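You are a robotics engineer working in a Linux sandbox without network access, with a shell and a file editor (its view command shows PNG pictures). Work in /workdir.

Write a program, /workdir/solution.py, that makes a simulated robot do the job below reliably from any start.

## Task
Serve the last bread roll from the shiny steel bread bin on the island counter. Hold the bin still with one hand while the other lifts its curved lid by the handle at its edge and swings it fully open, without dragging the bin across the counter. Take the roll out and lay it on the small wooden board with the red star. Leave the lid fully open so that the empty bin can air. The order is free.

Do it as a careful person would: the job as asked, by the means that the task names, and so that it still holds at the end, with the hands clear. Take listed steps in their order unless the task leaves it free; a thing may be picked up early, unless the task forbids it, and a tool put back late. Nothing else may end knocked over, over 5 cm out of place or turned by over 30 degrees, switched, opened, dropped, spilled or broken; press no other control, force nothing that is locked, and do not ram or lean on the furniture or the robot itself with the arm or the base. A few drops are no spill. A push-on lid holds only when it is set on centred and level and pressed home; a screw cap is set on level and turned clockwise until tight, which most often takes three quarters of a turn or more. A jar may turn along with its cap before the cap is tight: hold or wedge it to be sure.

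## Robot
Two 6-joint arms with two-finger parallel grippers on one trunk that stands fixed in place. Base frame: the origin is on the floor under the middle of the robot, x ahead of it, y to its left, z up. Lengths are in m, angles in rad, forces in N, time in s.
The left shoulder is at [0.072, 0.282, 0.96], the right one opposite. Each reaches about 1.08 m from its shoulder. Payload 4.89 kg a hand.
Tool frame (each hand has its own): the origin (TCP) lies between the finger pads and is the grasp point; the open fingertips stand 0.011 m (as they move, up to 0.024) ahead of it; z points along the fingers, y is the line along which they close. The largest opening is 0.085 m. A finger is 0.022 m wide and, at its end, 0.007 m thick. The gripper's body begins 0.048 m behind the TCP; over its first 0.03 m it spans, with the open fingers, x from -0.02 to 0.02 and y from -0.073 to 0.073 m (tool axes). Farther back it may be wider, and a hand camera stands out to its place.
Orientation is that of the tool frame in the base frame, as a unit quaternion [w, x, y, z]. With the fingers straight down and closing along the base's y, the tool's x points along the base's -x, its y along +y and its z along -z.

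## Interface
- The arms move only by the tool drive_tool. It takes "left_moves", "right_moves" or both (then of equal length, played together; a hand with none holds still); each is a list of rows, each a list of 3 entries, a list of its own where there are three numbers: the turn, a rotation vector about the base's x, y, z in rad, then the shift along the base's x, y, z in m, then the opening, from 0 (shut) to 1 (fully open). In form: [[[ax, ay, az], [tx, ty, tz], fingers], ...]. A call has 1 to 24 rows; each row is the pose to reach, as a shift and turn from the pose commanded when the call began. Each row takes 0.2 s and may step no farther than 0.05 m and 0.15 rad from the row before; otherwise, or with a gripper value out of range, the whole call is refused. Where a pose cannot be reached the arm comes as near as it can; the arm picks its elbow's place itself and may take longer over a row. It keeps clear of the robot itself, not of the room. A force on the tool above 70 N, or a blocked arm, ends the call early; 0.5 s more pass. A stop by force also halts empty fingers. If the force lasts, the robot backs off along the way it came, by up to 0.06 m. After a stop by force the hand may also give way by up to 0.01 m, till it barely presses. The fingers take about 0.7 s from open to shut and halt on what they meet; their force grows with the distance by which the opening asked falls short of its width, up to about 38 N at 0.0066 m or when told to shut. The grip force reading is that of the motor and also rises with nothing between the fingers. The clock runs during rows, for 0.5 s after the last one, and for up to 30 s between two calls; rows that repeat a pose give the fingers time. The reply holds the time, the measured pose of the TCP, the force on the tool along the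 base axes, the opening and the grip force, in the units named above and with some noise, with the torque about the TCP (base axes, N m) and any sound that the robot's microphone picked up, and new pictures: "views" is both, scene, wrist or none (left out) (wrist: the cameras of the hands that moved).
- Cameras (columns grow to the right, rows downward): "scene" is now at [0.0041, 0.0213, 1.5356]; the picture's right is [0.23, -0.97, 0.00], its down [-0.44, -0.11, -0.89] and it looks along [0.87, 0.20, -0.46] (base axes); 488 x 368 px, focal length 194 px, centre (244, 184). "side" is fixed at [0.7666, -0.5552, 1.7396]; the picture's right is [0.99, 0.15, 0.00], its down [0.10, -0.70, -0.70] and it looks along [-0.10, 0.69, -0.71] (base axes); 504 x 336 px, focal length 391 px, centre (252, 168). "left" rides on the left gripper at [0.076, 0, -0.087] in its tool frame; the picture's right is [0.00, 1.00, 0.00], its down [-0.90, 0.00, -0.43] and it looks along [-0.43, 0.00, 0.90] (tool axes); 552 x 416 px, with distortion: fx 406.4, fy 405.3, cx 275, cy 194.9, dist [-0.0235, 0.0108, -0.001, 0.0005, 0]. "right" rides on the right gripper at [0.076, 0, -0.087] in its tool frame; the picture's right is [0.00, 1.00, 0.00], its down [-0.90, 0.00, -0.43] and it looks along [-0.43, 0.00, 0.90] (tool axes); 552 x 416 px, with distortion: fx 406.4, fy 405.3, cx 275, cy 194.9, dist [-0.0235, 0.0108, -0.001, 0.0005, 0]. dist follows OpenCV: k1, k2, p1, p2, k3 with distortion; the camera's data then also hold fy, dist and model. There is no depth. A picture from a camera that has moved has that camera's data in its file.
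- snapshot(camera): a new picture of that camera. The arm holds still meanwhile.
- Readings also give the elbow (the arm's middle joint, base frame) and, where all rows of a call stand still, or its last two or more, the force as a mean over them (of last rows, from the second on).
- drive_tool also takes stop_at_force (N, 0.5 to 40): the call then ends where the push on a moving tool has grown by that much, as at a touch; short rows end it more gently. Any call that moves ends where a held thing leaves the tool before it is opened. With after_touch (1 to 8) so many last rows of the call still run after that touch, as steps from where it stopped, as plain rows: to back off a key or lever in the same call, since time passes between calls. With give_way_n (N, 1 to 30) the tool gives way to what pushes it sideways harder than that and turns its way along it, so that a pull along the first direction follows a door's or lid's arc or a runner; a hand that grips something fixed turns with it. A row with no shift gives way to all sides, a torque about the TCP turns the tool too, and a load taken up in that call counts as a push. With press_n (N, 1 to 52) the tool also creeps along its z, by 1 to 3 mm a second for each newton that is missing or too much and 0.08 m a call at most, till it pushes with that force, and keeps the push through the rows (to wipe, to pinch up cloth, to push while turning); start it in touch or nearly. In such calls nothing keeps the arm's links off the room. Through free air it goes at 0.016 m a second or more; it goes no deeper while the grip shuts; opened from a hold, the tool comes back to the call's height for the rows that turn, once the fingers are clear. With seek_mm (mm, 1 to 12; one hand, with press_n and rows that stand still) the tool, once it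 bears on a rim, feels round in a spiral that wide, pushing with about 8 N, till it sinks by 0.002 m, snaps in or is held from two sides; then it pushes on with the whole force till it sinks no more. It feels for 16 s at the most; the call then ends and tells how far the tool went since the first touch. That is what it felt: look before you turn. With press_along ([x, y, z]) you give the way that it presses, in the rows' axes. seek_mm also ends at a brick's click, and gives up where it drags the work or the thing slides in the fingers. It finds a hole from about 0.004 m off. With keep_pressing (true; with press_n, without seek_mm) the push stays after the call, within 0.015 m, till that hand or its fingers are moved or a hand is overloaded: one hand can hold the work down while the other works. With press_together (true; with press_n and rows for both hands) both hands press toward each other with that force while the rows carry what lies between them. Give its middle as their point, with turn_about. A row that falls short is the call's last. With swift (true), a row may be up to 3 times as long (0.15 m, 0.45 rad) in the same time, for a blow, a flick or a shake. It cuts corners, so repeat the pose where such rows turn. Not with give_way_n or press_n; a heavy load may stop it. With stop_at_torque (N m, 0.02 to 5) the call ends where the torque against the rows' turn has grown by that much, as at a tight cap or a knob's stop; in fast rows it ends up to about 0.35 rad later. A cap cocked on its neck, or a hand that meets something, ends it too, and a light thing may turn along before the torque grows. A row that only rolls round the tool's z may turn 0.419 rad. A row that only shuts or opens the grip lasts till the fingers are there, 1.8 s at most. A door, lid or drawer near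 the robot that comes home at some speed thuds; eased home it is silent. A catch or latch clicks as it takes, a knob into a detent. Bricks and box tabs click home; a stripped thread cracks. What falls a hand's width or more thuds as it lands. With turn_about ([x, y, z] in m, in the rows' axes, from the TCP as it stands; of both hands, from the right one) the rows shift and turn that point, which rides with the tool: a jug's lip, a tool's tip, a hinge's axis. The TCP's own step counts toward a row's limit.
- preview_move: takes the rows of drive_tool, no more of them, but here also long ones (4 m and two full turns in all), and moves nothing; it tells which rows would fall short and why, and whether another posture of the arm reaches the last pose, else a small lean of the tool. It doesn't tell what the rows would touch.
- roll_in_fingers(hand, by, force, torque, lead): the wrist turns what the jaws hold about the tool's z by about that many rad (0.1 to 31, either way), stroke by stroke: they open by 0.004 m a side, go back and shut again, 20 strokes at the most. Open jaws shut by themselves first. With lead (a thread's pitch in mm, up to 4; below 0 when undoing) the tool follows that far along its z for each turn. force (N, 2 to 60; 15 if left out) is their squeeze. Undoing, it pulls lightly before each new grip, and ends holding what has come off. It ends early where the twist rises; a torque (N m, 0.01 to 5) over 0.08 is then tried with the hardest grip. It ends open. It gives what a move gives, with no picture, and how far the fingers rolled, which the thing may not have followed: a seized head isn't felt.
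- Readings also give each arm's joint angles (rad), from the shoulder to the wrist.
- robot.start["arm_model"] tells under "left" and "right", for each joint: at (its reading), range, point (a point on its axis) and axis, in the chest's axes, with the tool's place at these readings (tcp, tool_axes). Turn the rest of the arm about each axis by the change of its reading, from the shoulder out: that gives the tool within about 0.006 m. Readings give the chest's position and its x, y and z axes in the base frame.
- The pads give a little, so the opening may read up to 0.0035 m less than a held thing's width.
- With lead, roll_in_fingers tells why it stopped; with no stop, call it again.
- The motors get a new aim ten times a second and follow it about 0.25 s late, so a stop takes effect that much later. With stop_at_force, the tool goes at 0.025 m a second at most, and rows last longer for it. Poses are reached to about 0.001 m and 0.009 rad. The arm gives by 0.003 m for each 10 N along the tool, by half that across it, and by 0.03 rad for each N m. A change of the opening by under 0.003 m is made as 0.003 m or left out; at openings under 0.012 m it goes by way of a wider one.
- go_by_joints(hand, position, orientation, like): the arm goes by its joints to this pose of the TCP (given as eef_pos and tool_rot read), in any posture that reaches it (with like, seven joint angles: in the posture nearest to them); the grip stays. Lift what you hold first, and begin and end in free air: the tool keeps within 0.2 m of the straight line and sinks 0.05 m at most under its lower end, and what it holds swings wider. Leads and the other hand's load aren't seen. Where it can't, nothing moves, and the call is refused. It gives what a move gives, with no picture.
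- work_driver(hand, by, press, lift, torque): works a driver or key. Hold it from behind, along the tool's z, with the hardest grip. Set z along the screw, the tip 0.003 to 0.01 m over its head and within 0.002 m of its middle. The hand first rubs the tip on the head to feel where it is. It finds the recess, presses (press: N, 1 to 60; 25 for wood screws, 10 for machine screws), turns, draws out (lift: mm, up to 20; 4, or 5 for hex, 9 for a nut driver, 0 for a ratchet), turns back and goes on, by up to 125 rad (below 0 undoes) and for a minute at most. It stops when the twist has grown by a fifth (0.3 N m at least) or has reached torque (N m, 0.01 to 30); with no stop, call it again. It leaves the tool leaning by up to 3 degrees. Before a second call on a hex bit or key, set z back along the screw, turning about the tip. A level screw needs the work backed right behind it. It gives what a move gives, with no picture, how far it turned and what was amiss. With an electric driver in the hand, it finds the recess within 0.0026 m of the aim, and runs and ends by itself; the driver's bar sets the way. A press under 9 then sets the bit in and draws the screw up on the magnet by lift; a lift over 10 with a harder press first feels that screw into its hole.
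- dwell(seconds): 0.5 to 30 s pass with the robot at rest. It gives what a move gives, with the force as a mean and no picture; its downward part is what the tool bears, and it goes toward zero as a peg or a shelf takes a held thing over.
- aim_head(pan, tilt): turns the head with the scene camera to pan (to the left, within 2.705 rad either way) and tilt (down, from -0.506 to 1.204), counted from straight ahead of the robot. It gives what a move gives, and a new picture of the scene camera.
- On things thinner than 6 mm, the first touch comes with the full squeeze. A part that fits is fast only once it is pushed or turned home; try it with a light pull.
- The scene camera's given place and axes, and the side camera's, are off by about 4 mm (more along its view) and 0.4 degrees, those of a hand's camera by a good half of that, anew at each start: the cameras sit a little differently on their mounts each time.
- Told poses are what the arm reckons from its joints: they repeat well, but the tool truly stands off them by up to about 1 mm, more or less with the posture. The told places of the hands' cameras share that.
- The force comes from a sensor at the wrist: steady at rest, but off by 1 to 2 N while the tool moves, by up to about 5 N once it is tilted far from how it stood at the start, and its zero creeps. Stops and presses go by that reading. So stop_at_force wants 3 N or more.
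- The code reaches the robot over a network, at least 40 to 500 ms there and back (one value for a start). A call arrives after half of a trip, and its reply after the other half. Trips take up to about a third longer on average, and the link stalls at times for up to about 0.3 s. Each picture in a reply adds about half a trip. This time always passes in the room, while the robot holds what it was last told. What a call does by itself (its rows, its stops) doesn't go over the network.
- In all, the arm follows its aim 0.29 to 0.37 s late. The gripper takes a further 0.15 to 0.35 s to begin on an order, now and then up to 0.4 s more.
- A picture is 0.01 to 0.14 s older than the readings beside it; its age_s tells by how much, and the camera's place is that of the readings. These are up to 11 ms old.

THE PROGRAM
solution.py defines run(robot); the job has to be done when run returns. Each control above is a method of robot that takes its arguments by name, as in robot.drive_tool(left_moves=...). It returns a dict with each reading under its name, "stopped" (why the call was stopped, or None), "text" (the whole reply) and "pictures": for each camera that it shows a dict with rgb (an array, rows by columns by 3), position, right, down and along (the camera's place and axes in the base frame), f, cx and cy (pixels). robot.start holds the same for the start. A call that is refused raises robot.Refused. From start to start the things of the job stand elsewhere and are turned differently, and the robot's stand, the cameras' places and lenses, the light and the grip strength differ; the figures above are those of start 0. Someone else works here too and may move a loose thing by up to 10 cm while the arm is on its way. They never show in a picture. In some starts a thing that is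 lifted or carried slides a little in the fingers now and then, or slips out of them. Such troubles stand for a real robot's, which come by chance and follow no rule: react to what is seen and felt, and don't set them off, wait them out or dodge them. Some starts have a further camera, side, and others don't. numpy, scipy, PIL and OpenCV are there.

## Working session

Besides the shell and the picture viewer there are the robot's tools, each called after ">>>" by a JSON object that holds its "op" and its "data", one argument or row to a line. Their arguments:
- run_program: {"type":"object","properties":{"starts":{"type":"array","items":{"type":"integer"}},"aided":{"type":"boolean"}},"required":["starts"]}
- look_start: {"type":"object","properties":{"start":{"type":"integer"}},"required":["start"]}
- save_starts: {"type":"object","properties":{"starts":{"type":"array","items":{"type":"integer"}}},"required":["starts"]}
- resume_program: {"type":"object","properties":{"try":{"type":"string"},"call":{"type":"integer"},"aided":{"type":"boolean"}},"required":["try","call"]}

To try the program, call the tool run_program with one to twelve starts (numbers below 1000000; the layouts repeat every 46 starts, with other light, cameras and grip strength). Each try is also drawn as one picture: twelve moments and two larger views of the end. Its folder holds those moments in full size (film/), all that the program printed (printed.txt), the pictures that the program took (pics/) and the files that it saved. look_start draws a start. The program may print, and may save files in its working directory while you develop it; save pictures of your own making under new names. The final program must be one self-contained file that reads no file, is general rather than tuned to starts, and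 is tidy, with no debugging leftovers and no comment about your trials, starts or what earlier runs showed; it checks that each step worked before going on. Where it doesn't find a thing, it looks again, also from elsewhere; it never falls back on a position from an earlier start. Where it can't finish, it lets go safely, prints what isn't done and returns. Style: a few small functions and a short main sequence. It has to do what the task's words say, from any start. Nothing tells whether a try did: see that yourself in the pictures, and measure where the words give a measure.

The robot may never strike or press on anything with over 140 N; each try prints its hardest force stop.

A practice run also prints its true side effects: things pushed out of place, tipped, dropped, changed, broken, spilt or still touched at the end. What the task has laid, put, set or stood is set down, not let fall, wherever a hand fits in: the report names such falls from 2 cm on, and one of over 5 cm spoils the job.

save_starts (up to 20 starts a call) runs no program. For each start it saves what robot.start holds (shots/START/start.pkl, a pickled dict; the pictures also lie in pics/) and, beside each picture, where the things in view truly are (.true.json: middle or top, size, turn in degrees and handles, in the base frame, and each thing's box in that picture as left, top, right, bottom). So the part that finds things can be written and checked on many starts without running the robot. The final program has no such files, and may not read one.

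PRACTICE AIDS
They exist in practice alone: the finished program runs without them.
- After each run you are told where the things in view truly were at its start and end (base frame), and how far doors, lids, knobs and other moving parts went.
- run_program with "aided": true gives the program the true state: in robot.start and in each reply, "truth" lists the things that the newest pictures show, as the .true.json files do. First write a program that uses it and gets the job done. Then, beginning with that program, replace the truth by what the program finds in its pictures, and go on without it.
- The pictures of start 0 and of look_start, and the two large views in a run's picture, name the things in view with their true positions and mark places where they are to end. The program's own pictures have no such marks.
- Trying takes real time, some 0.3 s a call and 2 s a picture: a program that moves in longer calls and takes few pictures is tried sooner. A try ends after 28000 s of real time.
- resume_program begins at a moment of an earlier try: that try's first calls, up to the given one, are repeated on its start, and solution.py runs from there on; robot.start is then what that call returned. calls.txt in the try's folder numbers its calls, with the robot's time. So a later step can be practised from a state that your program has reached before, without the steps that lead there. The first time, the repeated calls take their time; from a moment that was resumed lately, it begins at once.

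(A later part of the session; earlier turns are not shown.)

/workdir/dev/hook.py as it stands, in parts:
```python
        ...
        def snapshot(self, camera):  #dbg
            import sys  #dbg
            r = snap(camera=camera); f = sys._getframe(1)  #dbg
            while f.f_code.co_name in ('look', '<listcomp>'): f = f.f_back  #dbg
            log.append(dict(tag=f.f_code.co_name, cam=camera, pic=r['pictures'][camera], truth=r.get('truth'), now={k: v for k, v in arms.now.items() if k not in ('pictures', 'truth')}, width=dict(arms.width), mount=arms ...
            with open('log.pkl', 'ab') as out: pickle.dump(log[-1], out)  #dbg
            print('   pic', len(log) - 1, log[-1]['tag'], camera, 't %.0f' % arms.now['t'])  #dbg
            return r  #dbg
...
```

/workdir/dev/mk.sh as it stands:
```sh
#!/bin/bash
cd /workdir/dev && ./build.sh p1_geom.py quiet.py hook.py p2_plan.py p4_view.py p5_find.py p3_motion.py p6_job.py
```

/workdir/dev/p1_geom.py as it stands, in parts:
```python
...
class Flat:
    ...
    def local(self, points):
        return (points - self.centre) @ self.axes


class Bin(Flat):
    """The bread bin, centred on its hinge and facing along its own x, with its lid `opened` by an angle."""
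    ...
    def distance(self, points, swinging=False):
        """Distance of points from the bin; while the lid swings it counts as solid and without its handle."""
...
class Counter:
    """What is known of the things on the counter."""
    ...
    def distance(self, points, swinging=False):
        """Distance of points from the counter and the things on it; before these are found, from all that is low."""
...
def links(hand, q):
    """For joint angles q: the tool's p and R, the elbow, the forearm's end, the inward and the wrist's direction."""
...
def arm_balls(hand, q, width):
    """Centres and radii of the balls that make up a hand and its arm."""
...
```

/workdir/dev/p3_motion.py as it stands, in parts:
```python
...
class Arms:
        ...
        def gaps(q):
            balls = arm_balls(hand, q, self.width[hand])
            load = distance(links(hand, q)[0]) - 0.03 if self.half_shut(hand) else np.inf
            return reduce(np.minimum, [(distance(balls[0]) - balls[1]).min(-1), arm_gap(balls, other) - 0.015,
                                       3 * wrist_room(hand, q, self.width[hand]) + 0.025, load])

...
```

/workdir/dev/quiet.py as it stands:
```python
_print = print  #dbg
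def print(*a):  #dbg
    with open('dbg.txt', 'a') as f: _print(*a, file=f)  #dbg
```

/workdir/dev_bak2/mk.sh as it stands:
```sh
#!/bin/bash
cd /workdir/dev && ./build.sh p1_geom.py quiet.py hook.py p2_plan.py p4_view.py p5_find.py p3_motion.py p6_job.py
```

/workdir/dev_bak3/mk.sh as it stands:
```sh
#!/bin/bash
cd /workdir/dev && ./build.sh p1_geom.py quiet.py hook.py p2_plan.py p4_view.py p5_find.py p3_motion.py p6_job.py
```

>>> {"op": "resume_program", "data": {
  "try": "028_start38",
  "call": 82
}}

```text
start 38: the program ran to its end; ended at 184 s after 0 calls; force stops 0; side effects: none; picture: runs/037_start38/film.png
truly, at the start (base frame, m): bread bin middle [0.825, 0.195, 1.029], turned -123.0 degrees; bread bin lid middle [0.762, 0.236, 1.06], turned to -0.0 degrees (shut 0.0, open 82.0); breakfast board middle [0.917, -0.119, 0.956], turned 2.0 degrees
truly, at the end (base frame, m): bread bin middle [0.828, 0.201, 1.029], turned -123.0 degrees; bread bin lid middle [0.886, 0.163, 1.065], turned to 82.0 degrees (shut 0.0, open 82.0); bread roll middle [0.92, -0.14, 0.982]; breakfast board middle [0.917, -0.119, 0.956], turned 2.0 degrees
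truly, parts that move: bread bin lid turns from 0 (shut) to 82 (open) degrees: -0 at the start, -0 to 82 on the way, 82 at the end; tin cupboard top drawer slides from 0 (shut) to 225 (open) mm: 0 at the start, 0 to 0 on the way, 0 at the end
t 184.2
left_eef_pos [0.6447, 0.2841, 1.3714]
left_tool_rot [0.051, -0.003, 0.994, -0.101]
left_contact_force [-0.1, 0.8, -0.2]
left_gripper_width 0.0852
left_joint angles [-0.084, 0.332, 0.0, 0.59, 1.009, 1.36, -0.07]
left_elbow [0.1991, 0.425, 1.3622]
right_eef_pos [0.6421, -0.1714, 1.374]
```

```bash
cd /workdir && cp dev/final_v1.py solution.py && sed -n 520,1020p dev/final_v1.py
```

```text
def bin_score(views, opened, poses, spread, per_point=False):
    """How well the views show the bin in these poses: in all, or on average over its edges in sight."""
    points, tangents, faces, radius = bin_edges(opened)
    points, tangents, faces = place(points, poses), place(tangents, poses, 0), place(faces, poses, 0)
    total, count = 0, 5
    for view in views:
        sight = unit(view.eye - points)
        outline, facing = points + radius[:, None] * unit(np.cross(sight, tangents)), dot(faces, sight) > 0.1
        total = total + dot(view.agreement(outline, tangents, spread), facing)
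        if per_point:
            count = count + dot(view.sample(view.free, outline), facing)
    return total / count if per_point else total


def fit_bin(views, bin_, spreads, turn):
    """The bin refitted near where it was, and how well each view shows it there (about 1 if well)."""
    pose = climb(partial(bin_score, views, bin_.opened), bin_.pose, spreads, [1, 1, turn])[0]
    quality = [bin_score([view], bin_.opened, pose[None], spreads[-1], True)[0] for view in views]
    return Bin(*pose, bin_.opened), quality


def refit_bin(close, earlier, bin_):
    """The bin and its lid's angle from the close and the earlier views together; None if it has been moved since."""
    angles = np.unique(np.clip(bin_.opened + rad(np.arange(-3, 3.1, 0.5)), 0, LID_TRAVEL))
    fits = [fit_bin(close + earlier, Bin(*bin_.pose, angle), (0.002, 0.0015), 0) for angle in angles]
    bin_, quality = max(fits, key=lambda fit: sum(fit[1]) + 0.2 * (fit[0].opened == bin_.opened))
    return bin_ if np.mean(quality[:len(close)]) > 0.46 else None


def find_bin(views, known):
    """The bin and how far its lid is open: where it was known to be, else wherever it shows best."""
    expected = known.opened if known else 0.0
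    for bin_ in (known, None) if known else (None,):
        if not bin_:
            pose = search(partial(bin_score, views, expected), np.arange(0.65, 1.05, 0.015),
                          np.arange(-0.3, 0.55, 0.015), rad(np.arange(0, 180, 6)), (0.007, 0.005, 0.002), [1, 1, 6])[0]
            bin_ = Bin(*pose)
        opened = lid_angle(views[:2], bin_)
        if abs(opened - expected) < rad(4.5):
            opened = expected  # Being shut, or the hand on the handle, tells the angle more finely than the cameras.
        bin_, quality = fit_bin(views[:2], Bin(*bin_.pose, opened), (0.003, 0.002), 6)
        if max(quality) > 0.65:
            return bin_


def lid_angle(views, bin_):
    """How far the lid is open: its edges have to fit, and the dark inside has to show up to its rim."""
    angles = rad(np.arange(0, 86))
    heights = np.array([bin_score(views, angle, bin_.pose[None], 0.0015)[0] for angle in angles])
    points = bin_.at(angles[:, None], LID_R, np.linspace(-0.11, 0.11, 9))
    for view in views:
        facing = dot(unit(view.eye - points), mix(bin_.front, UP, angles)[:, None]) > 0.25
        dark = view.free * (0.5 - ramp(view.tone[..., 1], np.log(60), np.log(100)))
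        heights += 3 * np.cumsum((view.sample(dark, points) * facing).mean(-1))
    return angles[heights.argmax()]


def board_score(views, poses, spread):
    """For each view up to 1 for wood that fills the board's outline and ends there, and up to 0.5 for the star."""
    u, v = grid(np.linspace(-1, 1, 7), np.linspace(-1, 1, 5))
    rim = np.maximum(np.abs(u), np.abs(v)) == 1
    spots = np.c_[u, v] * (BOARD_HALF - 0.007), np.c_[u, v][rim] * (BOARD_HALF + 0.01), [[STAR_AT, 0]]
    inside, outside, star = (place(np.c_[xy, np.full(len(xy), BOARD_Z)], poses) for xy in spots)
    total = 0
    for view in views:
        wood = view.free * ramp(view.warmth, 0.42, 0.6) * ramp(view.redness, 0.1, 0.2)
        filled = view.sample(wood, inside, spread).mean(-1) - 1.5 * view.sample(wood, outside, spread).mean(-1)
        red = view.sample(view.free * ramp(view.redness, 0.5, 0.7), star, spread + 0.002)[:, 0]
        total = total + np.maximum(filled, -0.2) + 0.5 * red
    return total


def find_board(views, known=None):
    """The board. A known one, which may be mostly hidden, is kept unless it shows clearly better elsewhere."""
    score = partial(board_score, views)
    pose, height = search(score, np.arange(0.55, 1.1, 0.02), np.arange(-0.5, 0.6, 0.02), rad(np.arange(0, 180, 15)),
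                          (0.01, 0.006, 0.003), [1, 1, 12])
    if known and (norm((pose - known.pose)[:2]) < 0.02 or score(known.pose[None], 0.003)[0] > height - 0.15):
        return known
    return Flat(*pose, BOARD_Z) if height > (0.4 if known else 0.9) else None


def find_bowl(views, bin_):
    """The fruit bowl, which the arms have to keep clear of, by its rim."""
    around = rad(np.arange(0, 360, 6))
    rim, tangents = BOWL_R * heading(around) + BOWL_Z * UP, heading(around + np.pi / 2)

    def score(poses, spread):
        shown = sum(view.agreement(rim + poses[:, None] * [1, 1, 0], tangents, spread).mean(-1) for view in views)
        return shown * (bin_.distance(poses * [1, 1, 0] + BOWL_Z * UP) > BOWL_R / 2)

    pose, height = search(score, np.arange(0.6, 1.05, 0.01), np.arange(-0.7, 0.7, 0.01), [0], (0.006, 0.004), [1, 1, 0])
    return Flat(*pose, BOWL_Z) if height > 0.5 else None


def bare_spots(views, counter):
    """A few places of plain counter with room around them, those first that both hands reach best."""
    spots = np.stack(grid(np.arange(0.55, 1.0, 0.02), np.arange(-0.3, 0.45, 0.02), [COUNTER_Z]), -1)
    disc = np.vstack([radius * heading(rad(np.arange(0, 360, 30))) for radius in (0.025, 0.05)])
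    bare = np.zeros(len(spots), bool)
    for view in views:
        tones = view.sample(view.tone, spots[:, None] + disc, 0.002)
        seen = view.sample(view.free, spots[:, None] + disc).min(-1) > 0.5
        beside = view.sample(view.tone, counter.board.centre + 2.3 * disc[12:], 0.002)
        difference = np.median(tones, 1) - np.median(beside, 0)
        plain = np.ptp(tones, axis=1).max(-1) < 0.35
        bare |= seen & plain & (np.ptp(difference, axis=1) < 0.12) & (np.abs(difference[:, 1]) < 0.5)
    spots = spots[bare & (counter.distance(spots + 0.09 * UP) > 0.07) & ~counter.on_board(spots, -0.05)]
    spots = spots[np.argsort(np.maximum(*(norm(spots - shoulder(hand)) for hand in SIDE)))]
    apart = []
    for spot in spots:
        if all(norm(spot - other) > 0.05 for other in apart):
            apart.append(spot)
    return np.reshape(apart[:8], (-1, 3))


def roll_score(views, counter, poses, spread):
    """How well the views show the outline of a roll in these poses, filled with the colour of crust."""
    centre = poses * [1, 1, 0]
    centre[:, 2] = counter.height(centre) + ROLL_RISE
    axes, around = np.swapaxes(frame(UP, heading(poses[:, 2])), 1, 2), rad(np.arange(0, 360, 12))
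    total = 0
    for view in views:
        sight = (axes @ (view.eye - centre)[..., None])[..., 0] / ROLL_HALF
        across, near = frame(sight, [1.0, 0.01, 0.02])[:, None], 1 / dot(sight, sight)[:, None, None]
        ring = mix(across[..., 0], across[..., 1], around) * ROLL_HALF @ axes
        tangents = unit(mix(across[..., 1], -across[..., 0], around) * ROLL_HALF @ axes)
        middle = centre[:, None] + near * (view.eye - centre)[:, None]
        crust = view.free * ramp(view.warmth, 0.25, 0.4) * ramp(view.redness, 0.05, 0.12)
        filled = view.sample(crust, middle + 0.6 * ring[:, ::3], spread).mean(-1)
        outline = view.agreement(middle + np.sqrt(1 - near) * ring, tangents, spread)
        total = total + filled * np.minimum(outline, 1).mean(-1)
    return total


def find_roll(views, counter, near=None, least=0.6):
    """The roll, anywhere on the counter or within a few centimetres of `near`."""
    xs, ys = np.arange(0.5, 1.15, 0.012), np.arange(-0.5, 0.65, 0.012)
    if near is not None:
        xs, ys = near[:2, None] + np.arange(-0.04, 0.041, 0.008)
    pose, height = search(partial(roll_score, views, counter), xs, ys, rad(np.arange(0, 180, 30)),
                          (0.005, 0.003, 0.0012), [1, 1, 40])
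    return Flat(*pose, counter.height(pose * [1, 1, 0]) + ROLL_RISE) if height > least else None


# ---------------------------------------------------------------- moving

class Unfinished(Exception):
    """The job cannot go on."""


class Arms:
    """The robot, its latest readings, and what each hand was last told."""

    def __init__(self, robot):
        self.robot, self.now, self.chance = robot, robot.start, np.random.default_rng(0)
        self.width = {hand: min(self.now[hand + "_gripper_width"], JAW) for hand in SIDE}
        self.aim = {hand: self.pose(hand) for hand in SIDE}
        self.mount = {hand: mount_error(self.now["pictures"][hand], *self.pose(hand)) for hand in SIDE}
        self.cameras = [*SIDE] + [camera for camera in self.now["pictures"] if camera not in SIDE]

    def pose(self, hand):
        return (np.array(self.now[hand + "_eef_pos"]),
                Rotation.from_quat(np.roll(self.now[hand + "_tool_rot"], -1)).as_matrix())

    def joints(self, hand):
        return np.delete(self.now[hand + "_joint angles"], 2)

    def rest(self):
        self.now = self.robot.dwell(seconds=0.5)
        return self.now

    def force_at_rest(self, hand):
        return np.array(self.rest()[hand + "_contact_force"])

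    def half_shut(self, hand):
        return 0.04 < self.width[hand] < JAW - 0.01

    def balls(self, hand):
        return arm_balls(hand, self.joints(hand), self.width[hand])

    def look(self, cameras=None):
        """New views from these cameras, or from all with the hands' first."""
        balls = [self.balls(hand) for hand in SIDE]
        shifts = {hand: self.pose(hand)[1] @ self.mount[hand] for hand in SIDE}
        return [View(self.robot.snapshot(camera=camera)["pictures"][camera], shifts.get(camera, 0), balls)
                for camera in cameras or self.cameras]

    def follow(self, hand, p, R, **options):
        """Drive through these poses, one a row. False if something stopped the hand."""
        for k in range(0, len(p), 24):
            p0, R0 = self.aim[hand]
            turns = Rotation.from_matrix(R[k:k + 24] @ R0.T).as_rotvec()
            rows = [[t.tolist(), s.tolist(), self.width[hand] / JAW] for t, s in zip(turns, p[k:k + 24] - p0)]
            self.now = self.robot.drive_tool(**{hand + "_moves": rows}, **options)
            if self.now["stopped"]:
                self.aim[hand] = self.pose(hand)
                return False
            self.aim[hand] = p[k:k + 24][-1], R[k:k + 24][-1]
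        return True

    def line(self, hand, p, R=None, step=0.02, **options):
        """Drive straight to a pose."""
        p0, R0 = self.aim[hand]
        turn = np.zeros(3) if R is None else Rotation.from_matrix(R @ R0.T).as_rotvec()
        rows = int(max(norm(p - p0) / step, norm(turn) / 0.1)) + 1
        share = np.arange(1, rows + 1)[:, None] / rows
        return self.follow(hand, p0 + share * (p - p0), Rotation.from_rotvec(share * turn).as_matrix() @ R0, **options)

    def touch(self, hand, p, force):
        """Creep toward p until the hand bears on something or gets no farther. False if it meets nothing."""
        way, free = unit(p - self.aim[hand][0]), self.force_at_rest(hand)
        for _ in range(3):
            before = self.aim[hand][0]
            if self.line(hand, p, step=0.001, stop_at_force=force):
                return False
            if norm(self.aim[hand][0] - before) < 0.0015 or (free - self.force_at_rest(hand)) @ way > 1:
                break
        return True

    def grip(self, hand, width):
        self.width[hand] = float(np.clip(width, 0, JAW))
        self.line(hand, self.aim[hand][0])

    def route(self, hand, goal, distance):
        """Joint angles along a way to goal that keeps clear of the things and the other arm."""
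        start, other = self.joints(hand), self.balls(OTHER[hand])
        share = np.linspace(0, 1, 25)[:, None]
        straight = start + share * (goal - start)

        def gaps(q):
            balls = arm_balls(hand, q, self.width[hand])
            load = distance(links(hand, q)[0]) - 0.03 if self.half_shut(hand) else np.inf
            return reduce(np.minimum, [(distance(balls[0]) - balls[1]).min(-1), arm_gap(balls, other) - 0.015,
                                       3 * wrist_room(hand, q, self.width[hand]) + 0.025, load])

        first, last = gaps(straight[[0, -1]])
        wanted = np.minimum(0.04, np.minimum(first + 0.1 * share[:, 0], last + 0.1 * (1 - share[:, 0])))
        bend, best = np.zeros((2, 6)), np.inf
        shapes = np.hstack([np.sin(np.pi * share), 0.5 * np.sin(2 * np.pi * share)])
        for spread in (0, 0.3, 0.3, 0.2, 0.15, 0.1, 0.05):
            bends = bend + spread * self.chance.normal(size=(60 if spread else 1, 2, 6))
            q = straight + shapes @ bends
            lack = np.maximum(wanted - gaps(q), 0).max(-1)
            lack += 0.1 * np.maximum(min(joint_room(start), 0) - joint_room(q), 0).max(-1)
            cost = lack + 0.004 * norm(bends).sum(-1)
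            if cost.min() < best:
                best, bend, worst = cost.min(), bends[cost.argmin()], lack[cost.argmin()]
            if worst < 0.003:
                break
        way = straight + shapes @ bend
        return way if gaps(way).min() > min(first, max(last, 0), 0.015) - 0.004 else None

    def travel(self, hand, p, R, distance, step=0.035):
        """Go to a pose through free air. False if there is no way or the hand did not get there."""
        way = self.route(hand, joints_for(hand, p, R), distance)
        if way is None:
            return False
        ps, Rs = links(hand, way)[:2]
        turns = Rotation.from_matrix(Rs[1:] @ np.swapaxes(Rs[:-1], 1, 2)).magnitude()
        rows = np.r_[0, np.cumsum(np.maximum(norm(np.diff(ps, axis=0)) / step, turns / 0.095) + 1e-6)]
        marks = np.linspace(0, rows[-1], int(rows[-1]) + 2)[1:]
        self.aim[hand] = links(hand, way[0])[:2]
        self.follow(hand, *links(hand, np.stack([np.interp(marks, rows, q) for q in way.T], -1))[:2])
        self.aim[hand] = self.pose(hand)
        return norm(self.aim[hand][0] - p) < 0.012


# ---------------------------------------------------------------- the job

# For each hand: where its camera stands and the y that it looks at. The later ones serve to look again.
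LOOKOUTS = [{"left": ((0.56, 0.3, 1.45), 0.2), "right": ((0.56, -0.2, 1.45), -0.02)},
            {"left": ((0.58, 0.5, 1.4), 0.35), "right": ((0.56, -0.05, 1.35), -0.05)},
            {"left": ((0.56, 0.1, 1.37), 0.1), "right": ((0.58, -0.4, 1.42), -0.25)}]
FULLY_OPEN = LID_TRAVEL - rad(2)


def stand_back(arms, counter, hands=(*SIDE,), lookout=LOOKOUTS[0]):
    """Bring the hands, open, to where they are clear of everything and overlook the counter."""
    for hand in hands * 2:
        eye, y = lookout[hand]
        p, R = camera_pose(np.array(eye), np.array([0.85, y, HINGE_Z]), [-1, 0, 0])
        if norm(arms.pose(hand)[0] - p) > 0.012:
            if holds_roll(arms, hand):
                here, axes = arms.pose(hand)
                set_down(arms, hand, np.r_[here[:2], counter.height(here) + ROLL_RISE], axes)
            arms.width[hand] = JAW
            arms.travel(hand, p, R, counter.distance)


def survey(arms, counter, lookouts=LOOKOUTS):
    """Find the bin with its lid, the board, the bowl and some bare counter; returns the hands' views."""
    views = []
    for lookout in lookouts:
        stand_back(arms, counter, lookout=lookout)
        views = arms.look() + views
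        bin_, board = find_bin(views, counter.bin), find_board(views)
        if bin_ and board:
            counter.bin, counter.board = bin_, board
            counter.bowl = counter.bowl or find_bowl(views, bin_)
            counter.bare = bare_spots(views[:2], counter)
            return views[:2]
    raise Unfinished("the board is not to be seen" if bin_ else "the bread bin is not to be seen")


def hold_bin(arms, hand, p, R):
    """Press the shut fingertips down on the rim of an end wall. False if they did not meet it."""
    if not (arms.line(hand, p + 0.008 * UP, R, step=0.005, stop_at_force=8) and arms.touch(hand, p - 0.008 * UP, 4)):
        return False
    free, still = arms.force_at_rest(hand), [np.array([part] * 8) for part in arms.aim[hand]]
    arms.follow(hand, *still, press_n=32, press_along=[0, 0, -1], keep_pressing=True)
    return (arms.force_at_rest(hand) - free)[2] > 10


def on_handle(arms, hand):
    """Whether the shut fingers stand as far apart as the handle's bar is thick."""
    return 0.004 < arms.now[hand + "_gripper_width"] < 0.012


def swing_to(arms, hand, bin_, how, last, step, force):
    """Swing the lid on to the angle `last`, or until it resists with that force. False if the handle is not held."""
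    arms.grip(hand, 0.014)  # A fresh grip, so that no strain builds up against the hinge.
    arms.grip(hand, 0)
    if on_handle(arms, hand):
        angles = np.arange(last, bin_.opened + step / 2, -step)[::-1]
        arms.follow(hand, *swing_pose(bin_, *how, angles), stop_at_force=force)
    if not on_handle(arms, hand):
        return False
    p, R = arms.pose(hand)
    front, _, height = bin_.local(p + (fingertip(0.01) - 0.011) * R[:, 2])
    bin_.opened = float(np.clip(np.arctan2(height, front) - BAR_SHUT, 0, LID_TRAVEL))
    return True


def swing_lid(arms, hand, bin_, how, force):
    """Take the handle and swing the lid, in stretches and at last slowly, until its stop is felt."""
    if not arms.line(hand, *swing_pose(bin_, *how, bin_.opened), step=0.004, stop_at_force=6):
        return
    for last in rad([27, 54, 79]):
        if bin_.opened < last - rad(2):
            if not swing_to(arms, hand, bin_, how, last, rad(2), force) or bin_.opened < last - rad(3):
                return
    for share in (0.27, 0.33, 0.4, 0.55, 0.8):
        before = bin_.opened
        if not swing_to(arms, hand, bin_, how, LID_TRAVEL + rad(1.5), rad(0.4), share * force):
            return
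        if bin_.opened > LID_TRAVEL - rad(1 if bin_.opened < before + rad(0.4) else 0.3):
            return


def try_opening(arms, counter, views, force, wary):
    """One hand holds the bin down while the other swings the lid; both end just clear of the bin."""
    cost, holder, opener, hold, swing = plan_opening(counter)
    if cost >= HOPELESS:
        raise Unfinished("the hands cannot reach the bin and its handle together")
    (p, R), (bar_p, bar_R) = hold_pose(counter.bin, *hold), swing_pose(counter.bin, *swing, counter.bin.opened)
    arms.width.update({holder: 0.0, opener: 0.026})
    if not (arms.travel(opener, bar_p - 0.09 * bar_R[:, 2], bar_R, counter.distance)
            and arms.travel(holder, p + 0.06 * UP, R, counter.distance)):
        return
    seen = refit_bin(arms.look([holder, opener]), views, counter.bin)
    if wary and not seen:
        return
    counter.bin = seen or counter.bin
    if hold_bin(arms, holder, *hold_pose(counter.bin, *hold)):
        swing_lid(arms, opener, counter.bin, swing, force)
        arms.grip(opener, 0.022)
        arms.line(opener, arms.aim[opener][0] - 0.05 * arms.aim[opener][1][:, 2])
    arms.line(holder, arms.aim[holder][0] + 0.06 * UP)


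def open_bin(arms, counter, enough=FULLY_OPEN):
    """Open the lid, more firmly at each attempt, until the cameras show it fully open; returns the last views."""
    views = survey(arms, counter)
    for attempt, force in enumerate((15, 15, 20, 28, 40)):
        if counter.bin.opened < FULLY_OPEN:
            try_opening(arms, counter, views, force, wary=attempt < 2)
            views = survey(arms, counter)
    if counter.bin.opened < enough:
        raise Unfinished("the lid is not fully open")
    return views


def locate_roll(arms, counter, views):
    """Look at the roll from close by: where the views suggest it, in the bin, on the board; else survey anew."""
    for lookout in LOOKOUTS[1:] + [None]:
        guess = find_roll(views, counter)
        for target in [thing.centre for thing in (guess, counter.bin, Flat(*counter.board.pose, HINGE_Z)) if thing]:
            looks = {hand: plan_look(hand, target, counter, arms.joints(hand)) for hand in SIDE}
            hand = min(looks, key=lambda hand: looks[hand][0])
            stand_back(arms, counter, (OTHER[hand],))
            if looks[hand][0] < HOPELESS and arms.travel(hand, *looks[hand][1:], counter.distance):
                roll = find_roll(arms.look([hand]), counter)
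                if roll:
                    return roll
        if lookout:
            views = survey(arms, counter, [lookout] + LOOKOUTS)
    raise Unfinished("the roll is not to be seen")


def holds_roll(arms, hand):
    """Whether the fingers, half shut and at rest, feel something between them."""
    return arms.half_shut(hand) and any(arms.rest()[hand + "_finger_force"] > 0.4 for _ in range(3))


def pick_roll(arms, counter, roll, plan, wary):
    """Reach in along the plan's path, take the roll gently and come out again. True if it is then held."""
    hand, path, passed = plan.hand, plan.path, []
    stand_back(arms, counter, (OTHER[hand],))
    if not arms.travel(hand, path[3], plan.R, counter.distance):
        return False
    for k in (2, 1, 0):
        if k == 0 and wary:
            shift = np.abs((find_roll(arms.look([hand]), counter, roll.centre, -1).centre - roll.centre) @ plan.R)
            if (shift > [0.02, 0.008, 0.02]).any():
                break
        passed.append(path[k + 1])
        arms.line(hand, path[k], plan.R, step=0.005, stop_at_force=5)
        if norm(arms.pose(hand)[0] - path[k]) > 0.007:
            break
    else:
        arms.grip(hand, SQUEEZE * 2 * norm(plan.R[:, 1] @ roll.axes * ROLL_HALF))
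    for p in reversed(passed):
        arms.line(hand, p, step=0.012)
    return holds_roll(arms, hand)


def set_down(arms, hand, p, R):
    """Lower the roll from above p until it is borne, let go of it and withdraw. False if nothing bears it."""
    if not arms.line(hand, p + 0.02 * UP, R, step=0.004, stop_at_force=5):
        arms.line(hand, arms.aim[hand][0] + 0.008 * UP)
    borne = arms.touch(hand, p - 0.025 * UP, 3)
    if borne:
        arms.grip(hand, JAW)
    arms.line(hand, above(*arms.aim[hand]), step=0.01)
    return borne


def lay_roll(arms, counter, hand, offset, R, detour):
    """Bring the held roll over the board, check that the board is still there, and set the roll down."""
    for _ in range(3):
        spots = landing_spots(counter, detour)
        (p,), (drop_R,), (cost,) = plan_drop(hand, offset[None], R[None], spots, counter.distance)
        if cost >= HOPELESS or not arms.travel(hand, above(p, drop_R), drop_R, counter.distance, 0.025):
            return False
        if not holds_roll(arms, hand):
            return False
        board = find_board(arms.look(), counter.board)
        if board is counter.board:
            return set_down(arms, hand, p, drop_R)
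        if not board:
            return False
        counter.board = board
    return False


def move_roll(arms, counter, roll, wary):
    """Carry the roll to the board or, if no hand can, to where the other one can take it. True if it was set down."""
    detour = 3 if counter.bin.holds(roll.centre) else 50
    plan = plan_carry(roll, landing_spots(counter), counter)
    if plan.cost > detour:
        plan = plan_carry(roll, landing_spots(counter, detour), counter)
    if plan.cost >= HOPELESS:
        raise Unfinished("no hand can take the roll where it lies")
    if not pick_roll(arms, counter, roll, plan, wary):
        return False
    if lay_roll(arms, counter, plan.hand, plan.path[0] - roll.centre, plan.R, detour):
        return True
    if holds_roll(arms, plan.hand) and arms.travel(plan.hand, plan.path[3], plan.R, counter.distance):
        for p in plan.path[2:0:-1]:
            arms.line(plan.hand, p, step=0.005, stop_at_force=5)
        set_down(arms, plan.hand, plan.path[0], plan.R)
    return False


def serve_roll(arms, counter, views):
    """Move the roll until it has been set down and is seen lying well on the board."""
    laid = False
    for attempt in range(7):
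        roll = locate_roll(arms, counter, views)
        if laid and counter.on_board(roll.centre, 0.025):
            return
        laid = attempt < 6 and move_roll(arms, counter, roll, wary=attempt < 2)
        views = survey(arms, counter)
    raise Unfinished("the roll is not on the board")


def run(robot):
    arms, counter = Arms(robot), Counter()
    left_to_do = "open the lid and lay the roll on the board"
    try:
        views = open_bin(arms, counter, enough=rad(75))
        left_to_do = "lay the roll on the board"
        serve_roll(arms, counter, views)
        left_to_do = "leave the lid fully open"
        open_bin(arms, counter)
        print("Done: the roll lies on the board and the lid is fully open.")
    except (Unfinished, robot.Refused) as reason:
        print(f"Could not {left_to_do}: {reason}")
        stand_back(arms, counter)
```

```bash
cd /workdir && cat > solution.py <<'EOF'
def run(robot):
    s = robot.start
    print(s["text"])
    for c in ("scene", "side", "left", "right"):
        try:
            robot.snapshot(camera=c)
        except Exception as e:
            print(c, e)
EOF
```

```text
(no output)
```

>>> {"op": "resume_program", "data": {
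  "try": "028_start38",
  "call": 69
}}

```text
start 38: the program ran to its end; ended at 168 s after 4 calls; force stops 0; side effects: none; picture: runs/038_start38/film.png
truly, at the start (base frame, m): bread bin middle [0.825, 0.195, 1.029], turned -123.0 degrees; bread bin lid middle [0.762, 0.236, 1.06], turned to -0.0 degrees (shut 0.0, open 82.0); breakfast board middle [0.917, -0.119, 0.956], turned 2.0 degrees
truly, at the end (base frame, m): bread bin middle [0.828, 0.201, 1.029], turned -123.0 degrees; bread bin lid middle [0.886, 0.163, 1.065], turned to 82.0 degrees (shut 0.0, open 82.0); bread roll middle [0.92, -0.14, 0.982]; breakfast board middle [0.917, -0.119, 0.956], turned 2.0 degrees
truly, parts that move: bread bin lid turns from 0 (shut) to 82 (open) degrees: -0 at the start, -0 to 82 on the way, 82 at the end; tin cupboard top drawer slides from 0 (shut) to 225 (open) mm: 0 at the start, 0 to 0 on the way, 0 at the end
t: 166.9
left_eef_pos: [0.8254, 0.4109, 1.6133]
left_tool_rot: [0.259, 0.603, 0.483, 0.58]
left_contact_force: [3.5, 5.3, 0.0]
left_moment: [-0.22, 0.22, -0.49]
left_gripper_width: 0.0852
left_finger_force: 0.1
left_joint angles: [-0.122, 0.426, 0.0, 0.565, 2.368, 1.7, -2.021]
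left_elbow: [0.2351, 0.434, 1.3472]
right_eef_pos: [0.6425, -0.1704, 1.3756]
right_tool_rot: [0.039, 0.007, 0.983, 0.182]
right_contact_force: [1.0, -1.3, -0.8]
right_moment: [0.21, 0.15, 0.07]
right_gripper_width: 0.0852
right_finger_force: 0.0
right_joint angles: [0.052, 0.382, 0.0, 0.545, 1.03, 1.211, 0.086]
right_elbow: [0.2181, -0.4049, 1.3539]
left joints allow a turn about the tool's z of: [1.047, -5.061]
the left forearm leant on something, up to 12 N
chest position: [-0.0, 0.0003, 0.9601]
chest axes: [[1.0, 0.0001, -0.0001], [-0.0001, 1.0, -0.0001], [0.0001, 0.0001, 1.0]]
head pan, tilt: [0.134, 0.717]
```

>>> {"op": "resume_program", "data": {
  "try": "028_start38",
  "call": 70
}}

```text
start 38: the program ran to its end; ended at 174 s after 4 calls; force stops 0; side effects: none; picture: runs/039_start38/film.png
truly, at the start (base frame, m): bread bin middle [0.825, 0.195, 1.029], turned -123.0 degrees; bread bin lid middle [0.762, 0.236, 1.06], turned to -0.0 degrees (shut 0.0, open 82.0); breakfast board middle [0.917, -0.119, 0.956], turned 2.0 degrees
truly, at the end (base frame, m): bread bin middle [0.828, 0.201, 1.029], turned -123.0 degrees; bread bin lid middle [0.886, 0.163, 1.065], turned to 82.0 degrees (shut 0.0, open 82.0); bread roll middle [0.92, -0.14, 0.982]; breakfast board middle [0.917, -0.119, 0.956], turned 2.0 degrees
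truly, parts that move: bread bin lid turns from 0 (shut) to 82 (open) degrees: -0 at the start, -0 to 82 on the way, 82 at the end
t: 172.7
left_eef_pos: [0.723, 0.297, 1.3307]
left_tool_rot: [0.072, 0.133, 0.983, -0.101]
left_contact_force: [0.0, 0.6, 0.1]
left_moment: [-0.08, 0.05, -0.03]
left_gripper_width: 0.0852
left_finger_force: 0.1
left_joint angles: [-0.101, 0.496, 0.0, 0.475, 1.065, 1.34, -0.358]
left_elbow: [0.2621, 0.433, 1.3342]
right_eef_pos: [0.6422, -0.1706, 1.3757]
right_tool_rot: [0.039, 0.007, 0.983, 0.182]
right_contact_force: [0.9, -1.0, 0.2]
right_moment: [0.14, 0.15, 0.05]
right_gripper_width: 0.0852
right_finger_force: 0.0
right_joint angles: [0.052, 0.382, 0.0, 0.543, 1.03, 1.211, 0.086]
right_elbow: [0.2181, -0.4049, 1.3539]
left joints allow a turn about the tool's z of: [2.618, -3.316]
chest position: [-0.0001, 0.0001, 0.9601]
chest axes: [[1.0, 0.0, 0.0001], [0.0, 1.0, 0.0001], [-0.0001, -0.0001, 1.0]]
head pan, tilt: [0.134, 0.717]
```

```bash
cd /workdir && cp dev/final_v1.py solution.py && ls runs/038_start38 runs/038_start38/pics runs/038_start38/film runs/028_start38/pics runs/035_start38/film
```

```text
runs/028_start38/pics:
000_left.json
000_left.png
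000_right.json
000_right.png
000_scene.json
000_scene.png
000_side.json
000_side.png
003_left.json
003_left.png
005_right.json
005_right.png
006_scene.json
006_scene.png
007_side.json
007_side.png
012_right.json
012_right.png
013_left.json
013_left.png
049_left.json
049_left.png
050_right.json
050_right.png
051_scene.json
051_scene.png
052_side.json
052_side.png
054_left.json
054_left.png
061_left.json
061_left.png
076_left.json
076_left.png
077_right.json
077_right.png
078_scene.json
078_scene.png
079_side.json
079_side.png
091_left.json
091_left.png
092_right.json
092_right.png
093_scene.json
093_scene.png
094_side.json
094_side.png
096_right.json
096_right.png
098_left.json
098_left.png
099_right.json
099_right.png
100_scene.json
100_scene.png
101_side.json
101_side.png

runs/035_start38/film:
00_149s.png
01_149s.png
02_149s.png
03_157s.png
04_157s.png
05_157s.png
06_157s.png
07_157s.png
08_157s.png
09_161s.png
10_161s.png
11_161s.png

runs/038_start38:
calls.txt
film
film.png
pics
printed.txt
solution.py

runs/038_start38/film:
00_149s.png
01_149s.png
02_157s.png
03_157s.png
04_157s.png
05_167s.png
06_167s.png
07_167s.png
08_167s.png
09_167s.png
10_168s.png
11_168s.png

runs/038_start38/pics:
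100_scene.json
100_scene.png
101_side.json
101_side.png
102_left.json
102_left.png
103_right.json
103_right.png
```

```bash
cd /workdir && grep -rl "leant" runs/*/printed.txt | head -20; echo ---; grep -rhE "leant|bump|brush|struck" runs/*/printed.txt | sort | uniq -c | head; echo ---; cat dev/hook.py; echo ---; cat dev/quiet.py; echo ---; cat dev/build.sh; cat dev/summ.py | head -60
```

```text
runs/038_start38/printed.txt
---
      1 the left forearm leant on something, up to 12 N
---
import pickle  #dbg
def hook(arms):  #dbg
    log, look = [], arms.look  #dbg
    snap = arms.robot.snapshot  #dbg
    class Proxy:  #dbg
        def __init__(self, r): self.r = r  #dbg
        def __getattr__(self, n): return getattr(self.r, n)  #dbg
        def snapshot(self, camera):  #dbg
            import sys  #dbg
            r = snap(camera=camera); f = sys._getframe(1)  #dbg
            while f.f_code.co_name in ('look', '<listcomp>'): f = f.f_back  #dbg
            log.append(dict(tag=f.f_code.co_name, cam=camera, pic=r['pictures'][camera], truth=r.get('truth'), now={k: v for k, v in arms.now.items() if k not in ('pictures', 'truth')}, width=dict(arms.width), mount=arms.mount))  #dbg
            with open('log.pkl', 'ab') as out: pickle.dump(log[-1], out)  #dbg
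            print('   pic', len(log) - 1, log[-1]['tag'], camera, 't %.0f' % arms.now['t'])  #dbg
            return r  #dbg
    arms.robot = Proxy(arms.robot)  #dbg
---
_print = print  #dbg
def print(*a):  #dbg
    with open('dbg.txt', 'a') as f: _print(*a, file=f)  #dbg
---
#!/bin/bash
# usage: build.sh part... ; FINAL=1 strips the debugging lines
cd /workdir/dev
if [ -n "$FINAL" ]; then cat "$@" | grep -v -E "#dev$|#dbg$" > ../solution.py; else cat "$@" | grep -v -E "#dev$" > ../solution.py; fi
python3 -m py_compile ../solution.py && wc -l ../solution.py
import pickle, json, glob, os, numpy as np
for i in sorted(int(d) for d in os.listdir('shots')):
    s=pickle.load(open(f'shots/{i}/start.pkl','rb'))
    th={}
    for f in glob.glob(f'shots/{i}/pics/*.true.json'):
        for t in json.load(open(f))['things']: th[t['name']]=t
    b=th.get('bread bin'); l=th.get('bread bin lid'); o=th.get('breakfast board')
    print(i,'bin',b['centre'],b['size'],b['yaw'],b['foot_top_z'],'| h',l['handles'],l['pivot'],l['now'],l['shut_open'],'| board',o and (o['centre'],o['size'],o['yaw']),[k for k in th if k not in('bread bin','bread bin lid','breakfast board')], list(s['pictures']))
    print('     L',s['left_eef_pos'],'R',s['right_eef_pos'],s['chest position'],s['head pan, tilt'],[(c,p['rgb'].shape[:2],p['f']) for c,p in s['pictures'].items()])
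```

View /workdir/runs/028_start38/pics/079_side.png

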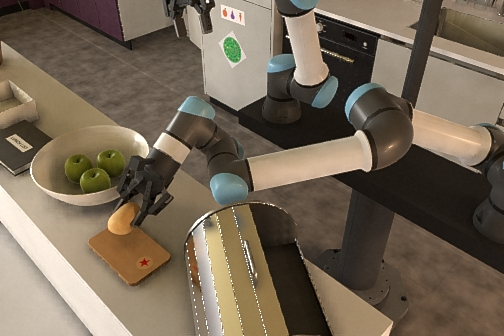

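View /workdir/runs/028_start38/pics/078_scene.png

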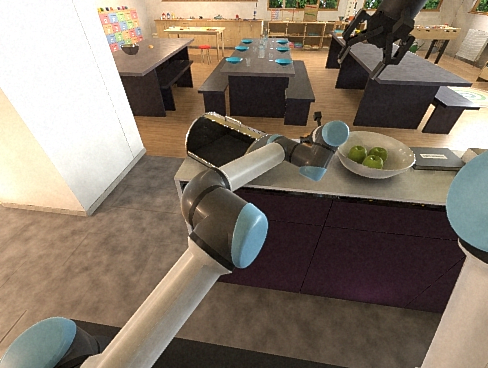

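```bash
cd /workdir/dev && cp -r /workdir/dev /workdir/dev_bak4 && grep -n "#dbg\|#dev" p2_plan.py p3_motion.py p4_view.py p5_find.py p6_job.py p1_geom.py | cut -c1-220; sed -n '/def route/,$p' p3_motion.py
```

```text
p2_plan.py:1:from p1_geom import *  #dev
p2_plan.py:168:        print('   carry', hand, np.round([cost[k], way_cost[k], drop_cost[k]], 2), 'z', R[k, :, 2].round(2), 'x', R[k, :, 0].round(2))  #dbg
p3_motion.py:1:from p5_find import *  #dev
p3_motion.py:54:            if norm(self.pose(hand)[0] - p[k:k + 24][-1]) > 0.025 and not self.now["stopped"]: print('   SHORT', [l for l in self.now['text'].split(chr(10)) if 'reach' in l], np.round(self.joints(hand), 2
p3_motion.py:56:                print('   STOP', hand, self.now["stopped"][:100])  #dbg
p3_motion.py:77:            print('   touch', hand, 'push %.1f' % ((free - self.force_at_rest(hand)) @ way), np.round(self.pose(hand)[0] - p, 4))  #dbg
p3_motion.py:113:        print('   route', hand, 'lack %.3f gaps %.3f %.3f min %.3f bend %.2f' % (worst, first, last, gaps(way).min(), norm(bend).sum()))  #dbg
p3_motion.py:128:        print('   travel', hand, np.round(self.aim[hand][0] - p, 4), 'rows', len(marks))  #dbg
p4_view.py:1:from p2_plan import *  #dev
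p4_view.py:103:    print('   mount', np.round(error, 4), '%.2f' % height)  #dbg
p5_find.py:1:from p4_view import *  #dev
p5_find.py:48:    if turn: print('   fit_bin', np.round(pose, 4), np.round(quality, 2), 'opened %.1f' % np.degrees(bin_.opened))  #dbg
p5_find.py:57:    print('   refit', np.round(bin_.pose, 4), np.round(quality, 2), 'opened %.1f' % np.degrees(bin_.opened))  #dbg
p5_find.py:81:    h0 = heights.copy()  #dbg
p5_find.py:87:    far = np.abs(np.arange(86) - heights.argmax()) > 5  #dbg
p5_find.py:88:    print('   lid', np.argmax(heights), 'margin %.0f' % (heights.max() - heights[far].max()), 'edges alone', np.argmax(h0))  #dbg
p5_find.py:112:    print('   board', np.round(pose, 4), '%.2f' % height, [round(float(board_score([v], pose[None], 0.003)[0]), 2) for v in views])  #dbg
p5_find.py:128:    print('   bowl', np.round(pose, 4), '%.2f' % height)  #dbg
p5_find.py:179:    print('   roll', np.round(pose, 4), '%.2f' % height, [round(float(roll_score([v], counter, pose[None], 0.0012)[0]), 2) for v in views])  #dbg
p6_job.py:1:from p3_motion import *  #dev
p6_job.py:28:    print('SURVEY')  #dbg
p6_job.py:48:    print('   hold', np.round(arms.pose(hand)[0] - p, 4), arms.force_at_rest(hand) - free)  #dbg
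p6_job.py:69:    print('   swing %.1f' % np.degrees(np.arctan2(height, front) - BAR_SHUT), arms.now[hand + "_gripper_width"], arms.now[hand + "_contact_force"])  #dbg
p6_job.py:92:    print('OPEN', cost, holder, np.round(hold, 2), np.round(swing, 2))  #dbg
p6_job.py:125:    print('LOCATE')  #dbg
p6_job.py:131:            print('   look', hand, '%.2f' % looks[hand][0])  #dbg
p6_job.py:144:    if arms.half_shut(hand): print('   holds', arms.now[hand + "_gripper_width"], [arms.robot.dwell(seconds=0.5)[hand + "_finger_force"] for _ in range(3)])  #dbg
p6_job.py:157:            print('   shift', np.round(shift, 4))  #dbg
p6_job.py:176:    print('   set down', borne, np.round(arms.pose(hand)[0] - p, 4))  #dbg
p6_job.py:188:        print('LAY', np.round(p, 3), '%.2f' % cost)  #dbg
p6_job.py:208:    print('CARRY', plan.hand, '%.2f' % plan.cost)  #dbg
p6_job.py:236:    hook(arms)  #dbg
    def route(self, hand, goal, distance):
        """Joint angles along a way to goal that keeps clear of the things and the other arm."""
        start, other = self.joints(hand), self.balls(OTHER[hand])
        share = np.linspace(0, 1, 25)[:, None]
        straight = start + share * (goal - start)

        def gaps(q):
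            balls = arm_balls(hand, q, self.width[hand])
            load = distance(links(hand, q)[0]) - 0.03 if self.half_shut(hand) else np.inf
            return reduce(np.minimum, [(distance(balls[0]) - balls[1]).min(-1), arm_gap(balls, other) - 0.015,
                                       3 * wrist_room(hand, q, self.width[hand]) + 0.025, load])

        first, last = gaps(straight[[0, -1]])
        wanted = np.minimum(0.04, np.minimum(first + 0.1 * share[:, 0], last + 0.1 * (1 - share[:, 0])))
        bend, best = np.zeros((2, 6)), np.inf
        shapes = np.hstack([np.sin(np.pi * share), 0.5 * np.sin(2 * np.pi * share)])
        for spread in (0, 0.3, 0.3, 0.2, 0.15, 0.1, 0.05):
            bends = bend + spread * self.chance.normal(size=(60 if spread else 1, 2, 6))
            q = straight + shapes @ bends
            lack = np.maximum(wanted - gaps(q), 0).max(-1)
            lack += 0.1 * np.maximum(min(joint_room(start), 0) - joint_room(q), 0).max(-1)
            cost = lack + 0.004 * norm(bends).sum(-1)
            if cost.min() < best:
                best, bend, worst = cost.min(), bends[cost.argmin()], lack[cost.argmin()]
            if worst < 0.003:
                break
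        way = straight + shapes @ bend
        print('   route', hand, 'lack %.3f gaps %.3f %.3f min %.3f bend %.2f' % (worst, first, last, gaps(way).min(), norm(bend).sum()))  #dbg
        return way if gaps(way).min() > min(first, max(last, 0), 0.015) - 0.004 else None

    def travel(self, hand, p, R, distance, step=0.035):
        """Go to a pose through free air. False if there is no way or the hand did not get there."""
        way = self.route(hand, joints_for(hand, p, R), distance)
        if way is None:
            return False
        ps, Rs = links(hand, way)[:2]
        turns = Rotation.from_matrix(Rs[1:] @ np.swapaxes(Rs[:-1], 1, 2)).magnitude()
        rows = np.r_[0, np.cumsum(np.maximum(norm(np.diff(ps, axis=0)) / step, turns / 0.095) + 1e-6)]
        marks = np.linspace(0, rows[-1], int(rows[-1]) + 2)[1:]
        self.aim[hand] = links(hand, way[0])[:2]
        self.follow(hand, *links(hand, np.stack([np.interp(marks, rows, q) for q in way.T], -1))[:2])
        self.aim[hand] = self.pose(hand)
        print('   travel', hand, np.round(self.aim[hand][0] - p, 4), 'rows', len(marks))  #dbg
        return norm(self.aim[hand][0] - p) < 0.012
```

```bash
cd /workdir/dev && cat > hook.py <<'EOF'
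import pickle  #dbg
def hook(arms):  #dbg
    snap, drive = arms.robot.snapshot, arms.robot.drive_tool  #dbg
    class Proxy:  #dbg
        def __init__(self, r): self.r = r  #dbg
        def __getattr__(self, n): return getattr(self.r, n)  #dbg
        def drive_tool(self, **kw):  #dbg
            before = {k: v for k, v in arms.now.items() if k not in ('pictures', 'truth')}  #dbg
            r = drive(**kw)  #dbg
            notes = [l for l in r['text'].split(chr(10)) if ':' not in l[:24] and 'joints allow' not in l and l.strip()]  #dbg
            for l in notes: print('   NOTE t %.1f' % r['t'], l[:200])  #dbg
            for l in r['text'].split(chr(10)):  #dbg
                if 'leant' in l: _print('t %.1f' % r['t'], l)  #dbg
            with open('drives.pkl', 'ab') as out: pickle.dump(dict(kw=kw, aim=dict(arms.aim), before=before, after={k: v for k, v in r.items() if k not in ('pictures', 'truth')}), out)  #dbg
            return r  #dbg
    arms.robot = Proxy(arms.robot)  #dbg
EOF
python3 - <<'EOF'
s=open('p3_motion.py').read()
a="        return way if gaps(way).min() > min(first"
s=s.replace(a,"        with open('routes.pkl', 'ab') as out: pickle.dump(dict(t=self.now['t'], hand=hand, way=way, width=self.width[hand], other=other, gaps=gaps(way), world={k: getattr(v, 'pose', None) for k, v in vars(getattr(distance, '__self__', Counter())).items()}, opened=getattr(getattr(distance, '__self__', Counter()).bin, 'opened', None)), out)  #dbg\n"+a)
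open('p3_motion.py','w').write(s)
EOF
./mk.sh
```

```text
1067 ../solution.py
```

>>> {"op": "run_program", "data": {
  "starts": [38]
}}

```text
start 38: the program ran to its end; ended at 197 s after 92 calls; force stops 0; side effects: none; picture: runs/040_start38/film.png
truly, at the start (base frame, m): bread bin middle [0.825, 0.195, 1.029], turned -123.0 degrees; bread bin lid middle [0.762, 0.236, 1.06], turned to -0.0 degrees (shut 0.0, open 82.0); breakfast board middle [0.917, -0.119, 0.956], turned 2.0 degrees
truly, at the end (base frame, m): bread bin middle [0.828, 0.2, 1.029], turned -123.0 degrees; bread bin lid middle [0.886, 0.162, 1.065], turned to 82.0 degrees (shut 0.0, open 82.0); bread roll middle [0.919, -0.139, 0.982]; breakfast board middle [0.917, -0.119, 0.956], turned 2.0 degrees
truly, parts that move: bread bin lid turns from 0 (shut) to 82 (open) degrees: -0 at the start, -0 to 82 on the way, 82 at the end; tin cupboard top drawer slides from 0 (shut) to 225 (open) mm: 0 at the start, 0 to 0 on the way, 0 at the end
```

```bash
cd /workdir && ls runs/040_start38 && cat runs/040_start38/printed.txt && grep -E "route|NOTE|travel|LAY|set down|SURVEY|CARRY" runs/040_start38/dbg.txt | cut -c1-200
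```

```text
calls.txt
dbg.txt
drives.pkl
film
film.png
pics
printed.txt
routes.pkl
solution.py
SURVEY
   route left lack 0.000 gaps 0.076 0.141 min 0.076 bend 0.00
   travel left [-0.0002 -0.0005 -0.0006] rows 6
   route right lack 0.000 gaps 0.131 0.137 min 0.130 bend 0.00
   travel right [ 0.     -0.0005 -0.0002] rows 9
   route left lack 0.000 gaps 0.141 0.075 min 0.058 bend 0.00
   travel left [ 0.0008 -0.0001 -0.    ] rows 26
   route right lack 0.000 gaps 0.137 0.059 min 0.059 bend 0.00
   travel right [-0.0004  0.0003  0.0005] rows 12
   NOTE t 33.8 stopped in row 11 (right hand): the force on the tool changed by as much as was asked; the commanded pose now lies on the row's line, as far along as the tool got
   NOTE t 37.8 stopped in row 4 (right hand): the force on the tool changed by as much as was asked; the commanded pose now lies on the row's line, as far along as the tool got
   NOTE t 42.7 right_still pressing with: 32
   NOTE t 51.5 right_still pressing with: 32
   NOTE t 52.9 right_still pressing with: 32
   NOTE t 54.6 right_still pressing with: 32
   NOTE t 58.4 right_still pressing with: 32
   NOTE t 59.9 right_still pressing with: 32
   NOTE t 61.5 right_still pressing with: 32
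   NOTE t 65.5 right_still pressing with: 32
   NOTE t 66.9 right_still pressing with: 32
   NOTE t 68.4 right_still pressing with: 32
   NOTE t 72.1 right_still pressing with: 32
   NOTE t 73.5 right_still pressing with: 32
   NOTE t 75.2 right_still pressing with: 32
   NOTE t 78.6 right_still pressing with: 32
   NOTE t 78.6 stopped in row 12 (left hand): the force on the tool changed by as much as was asked; the commanded pose now lies on the row's line, as far along as the tool got
   NOTE t 79.9 right_still pressing with: 32
   NOTE t 81.3 right_still pressing with: 32
SURVEY
   route left lack 0.000 gaps 0.059 0.135 min 0.059 bend 0.00
   travel left [-0.0006 -0.0011  0.0005] rows 23
   route right lack 0.000 gaps 0.048 0.137 min 0.048 bend 0.00
   travel right [ 0.     -0.0003  0.0002] rows 12
   route left lack 0.000 gaps 0.140 0.138 min 0.138 bend 0.00
   travel left [0.     0.0011 0.0009] rows 6
CARRY left 2.14
   route left lack 0.000 gaps 0.138 0.062 min 0.045 bend 0.00
   travel left [-0.0002  0.0001  0.0004] rows 33
LAY [ 0.907 -0.142  0.987] 1.15
   route left lack 0.000 gaps 0.058 0.020 min 0.020 bend 1.83
   travel left [ 0.0005  0.     -0.0001] rows 70
   NOTE t 167.6 stopped in row 24 (left hand): the force on the tool changed by as much as was asked; the commanded pose now lies on the row's line, as far along as the tool got
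   set down True [-0.0009  0.0004 -0.0005]
SURVEY
   route left lack 0.000 gaps 0.018 0.141 min 0.018 bend 1.48
   travel left [ 0.0007 -0.0005  0.0002] rows 51
   route right lack 0.000 gaps 0.137 0.095 min 0.095 bend 0.00
   travel right [-0.0007 -0.0002  0.    ] rows 9
SURVEY
   route right lack 0.000 gaps 0.095 0.137 min 0.095 bend 0.00
   travel right [ 0.001   0.     -0.0006] rows 9
```

```bash
cd /workdir/dev && cat > r1.py <<'EOF'
import pickle, sys, numpy as np
from p2_plan import *
np.set_printoptions(precision=3, suppress=True, linewidth=200)
def load(f):
    out=[]
    with open(f,'rb') as h:
        while True:
            try: out.append(pickle.load(h))
            except EOFError: return out
if __name__=='__main__':
    d=sys.argv[1]
    routes=load(d+'/routes.pkl'); drives=load(d+'/drives.pkl')
    for dr in drives:
        if 'leant' in dr['after']['text']:
            t=dr['before']['t']; r=[r for r in routes if r['t']<=t+1e-6][-1]
            print(t, r['t'], r['hand'], r['world'], r['opened'])
            b=Bin(*r['world']['bin'], r['opened'])
            way=r['way']; print(way[:8]); print(r['gaps'])
            s=np.linspace(0,6,25); q=np.stack([np.interp(s,np.arange(len(way)),c) for c in way.T],-1)
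            c,rr=arm_balls(r['hand'],q,r['width']); g=b.distance(c)-rr
            for k in range(len(q)): print('%.2f'%s[k], '%.3f'%g[k].min(), g[k].argmin()-len(rr), b.local(c[k,g[k].argmin()]), links(r['hand'],q[k])[0])
            print(np.array([np.r_[x[0],x[1]] for x in dr['kw'][r['hand']+'_moves']])[:8])
EOF
python3 r1.py ../runs/040_start38
```

```text
(no output)
```

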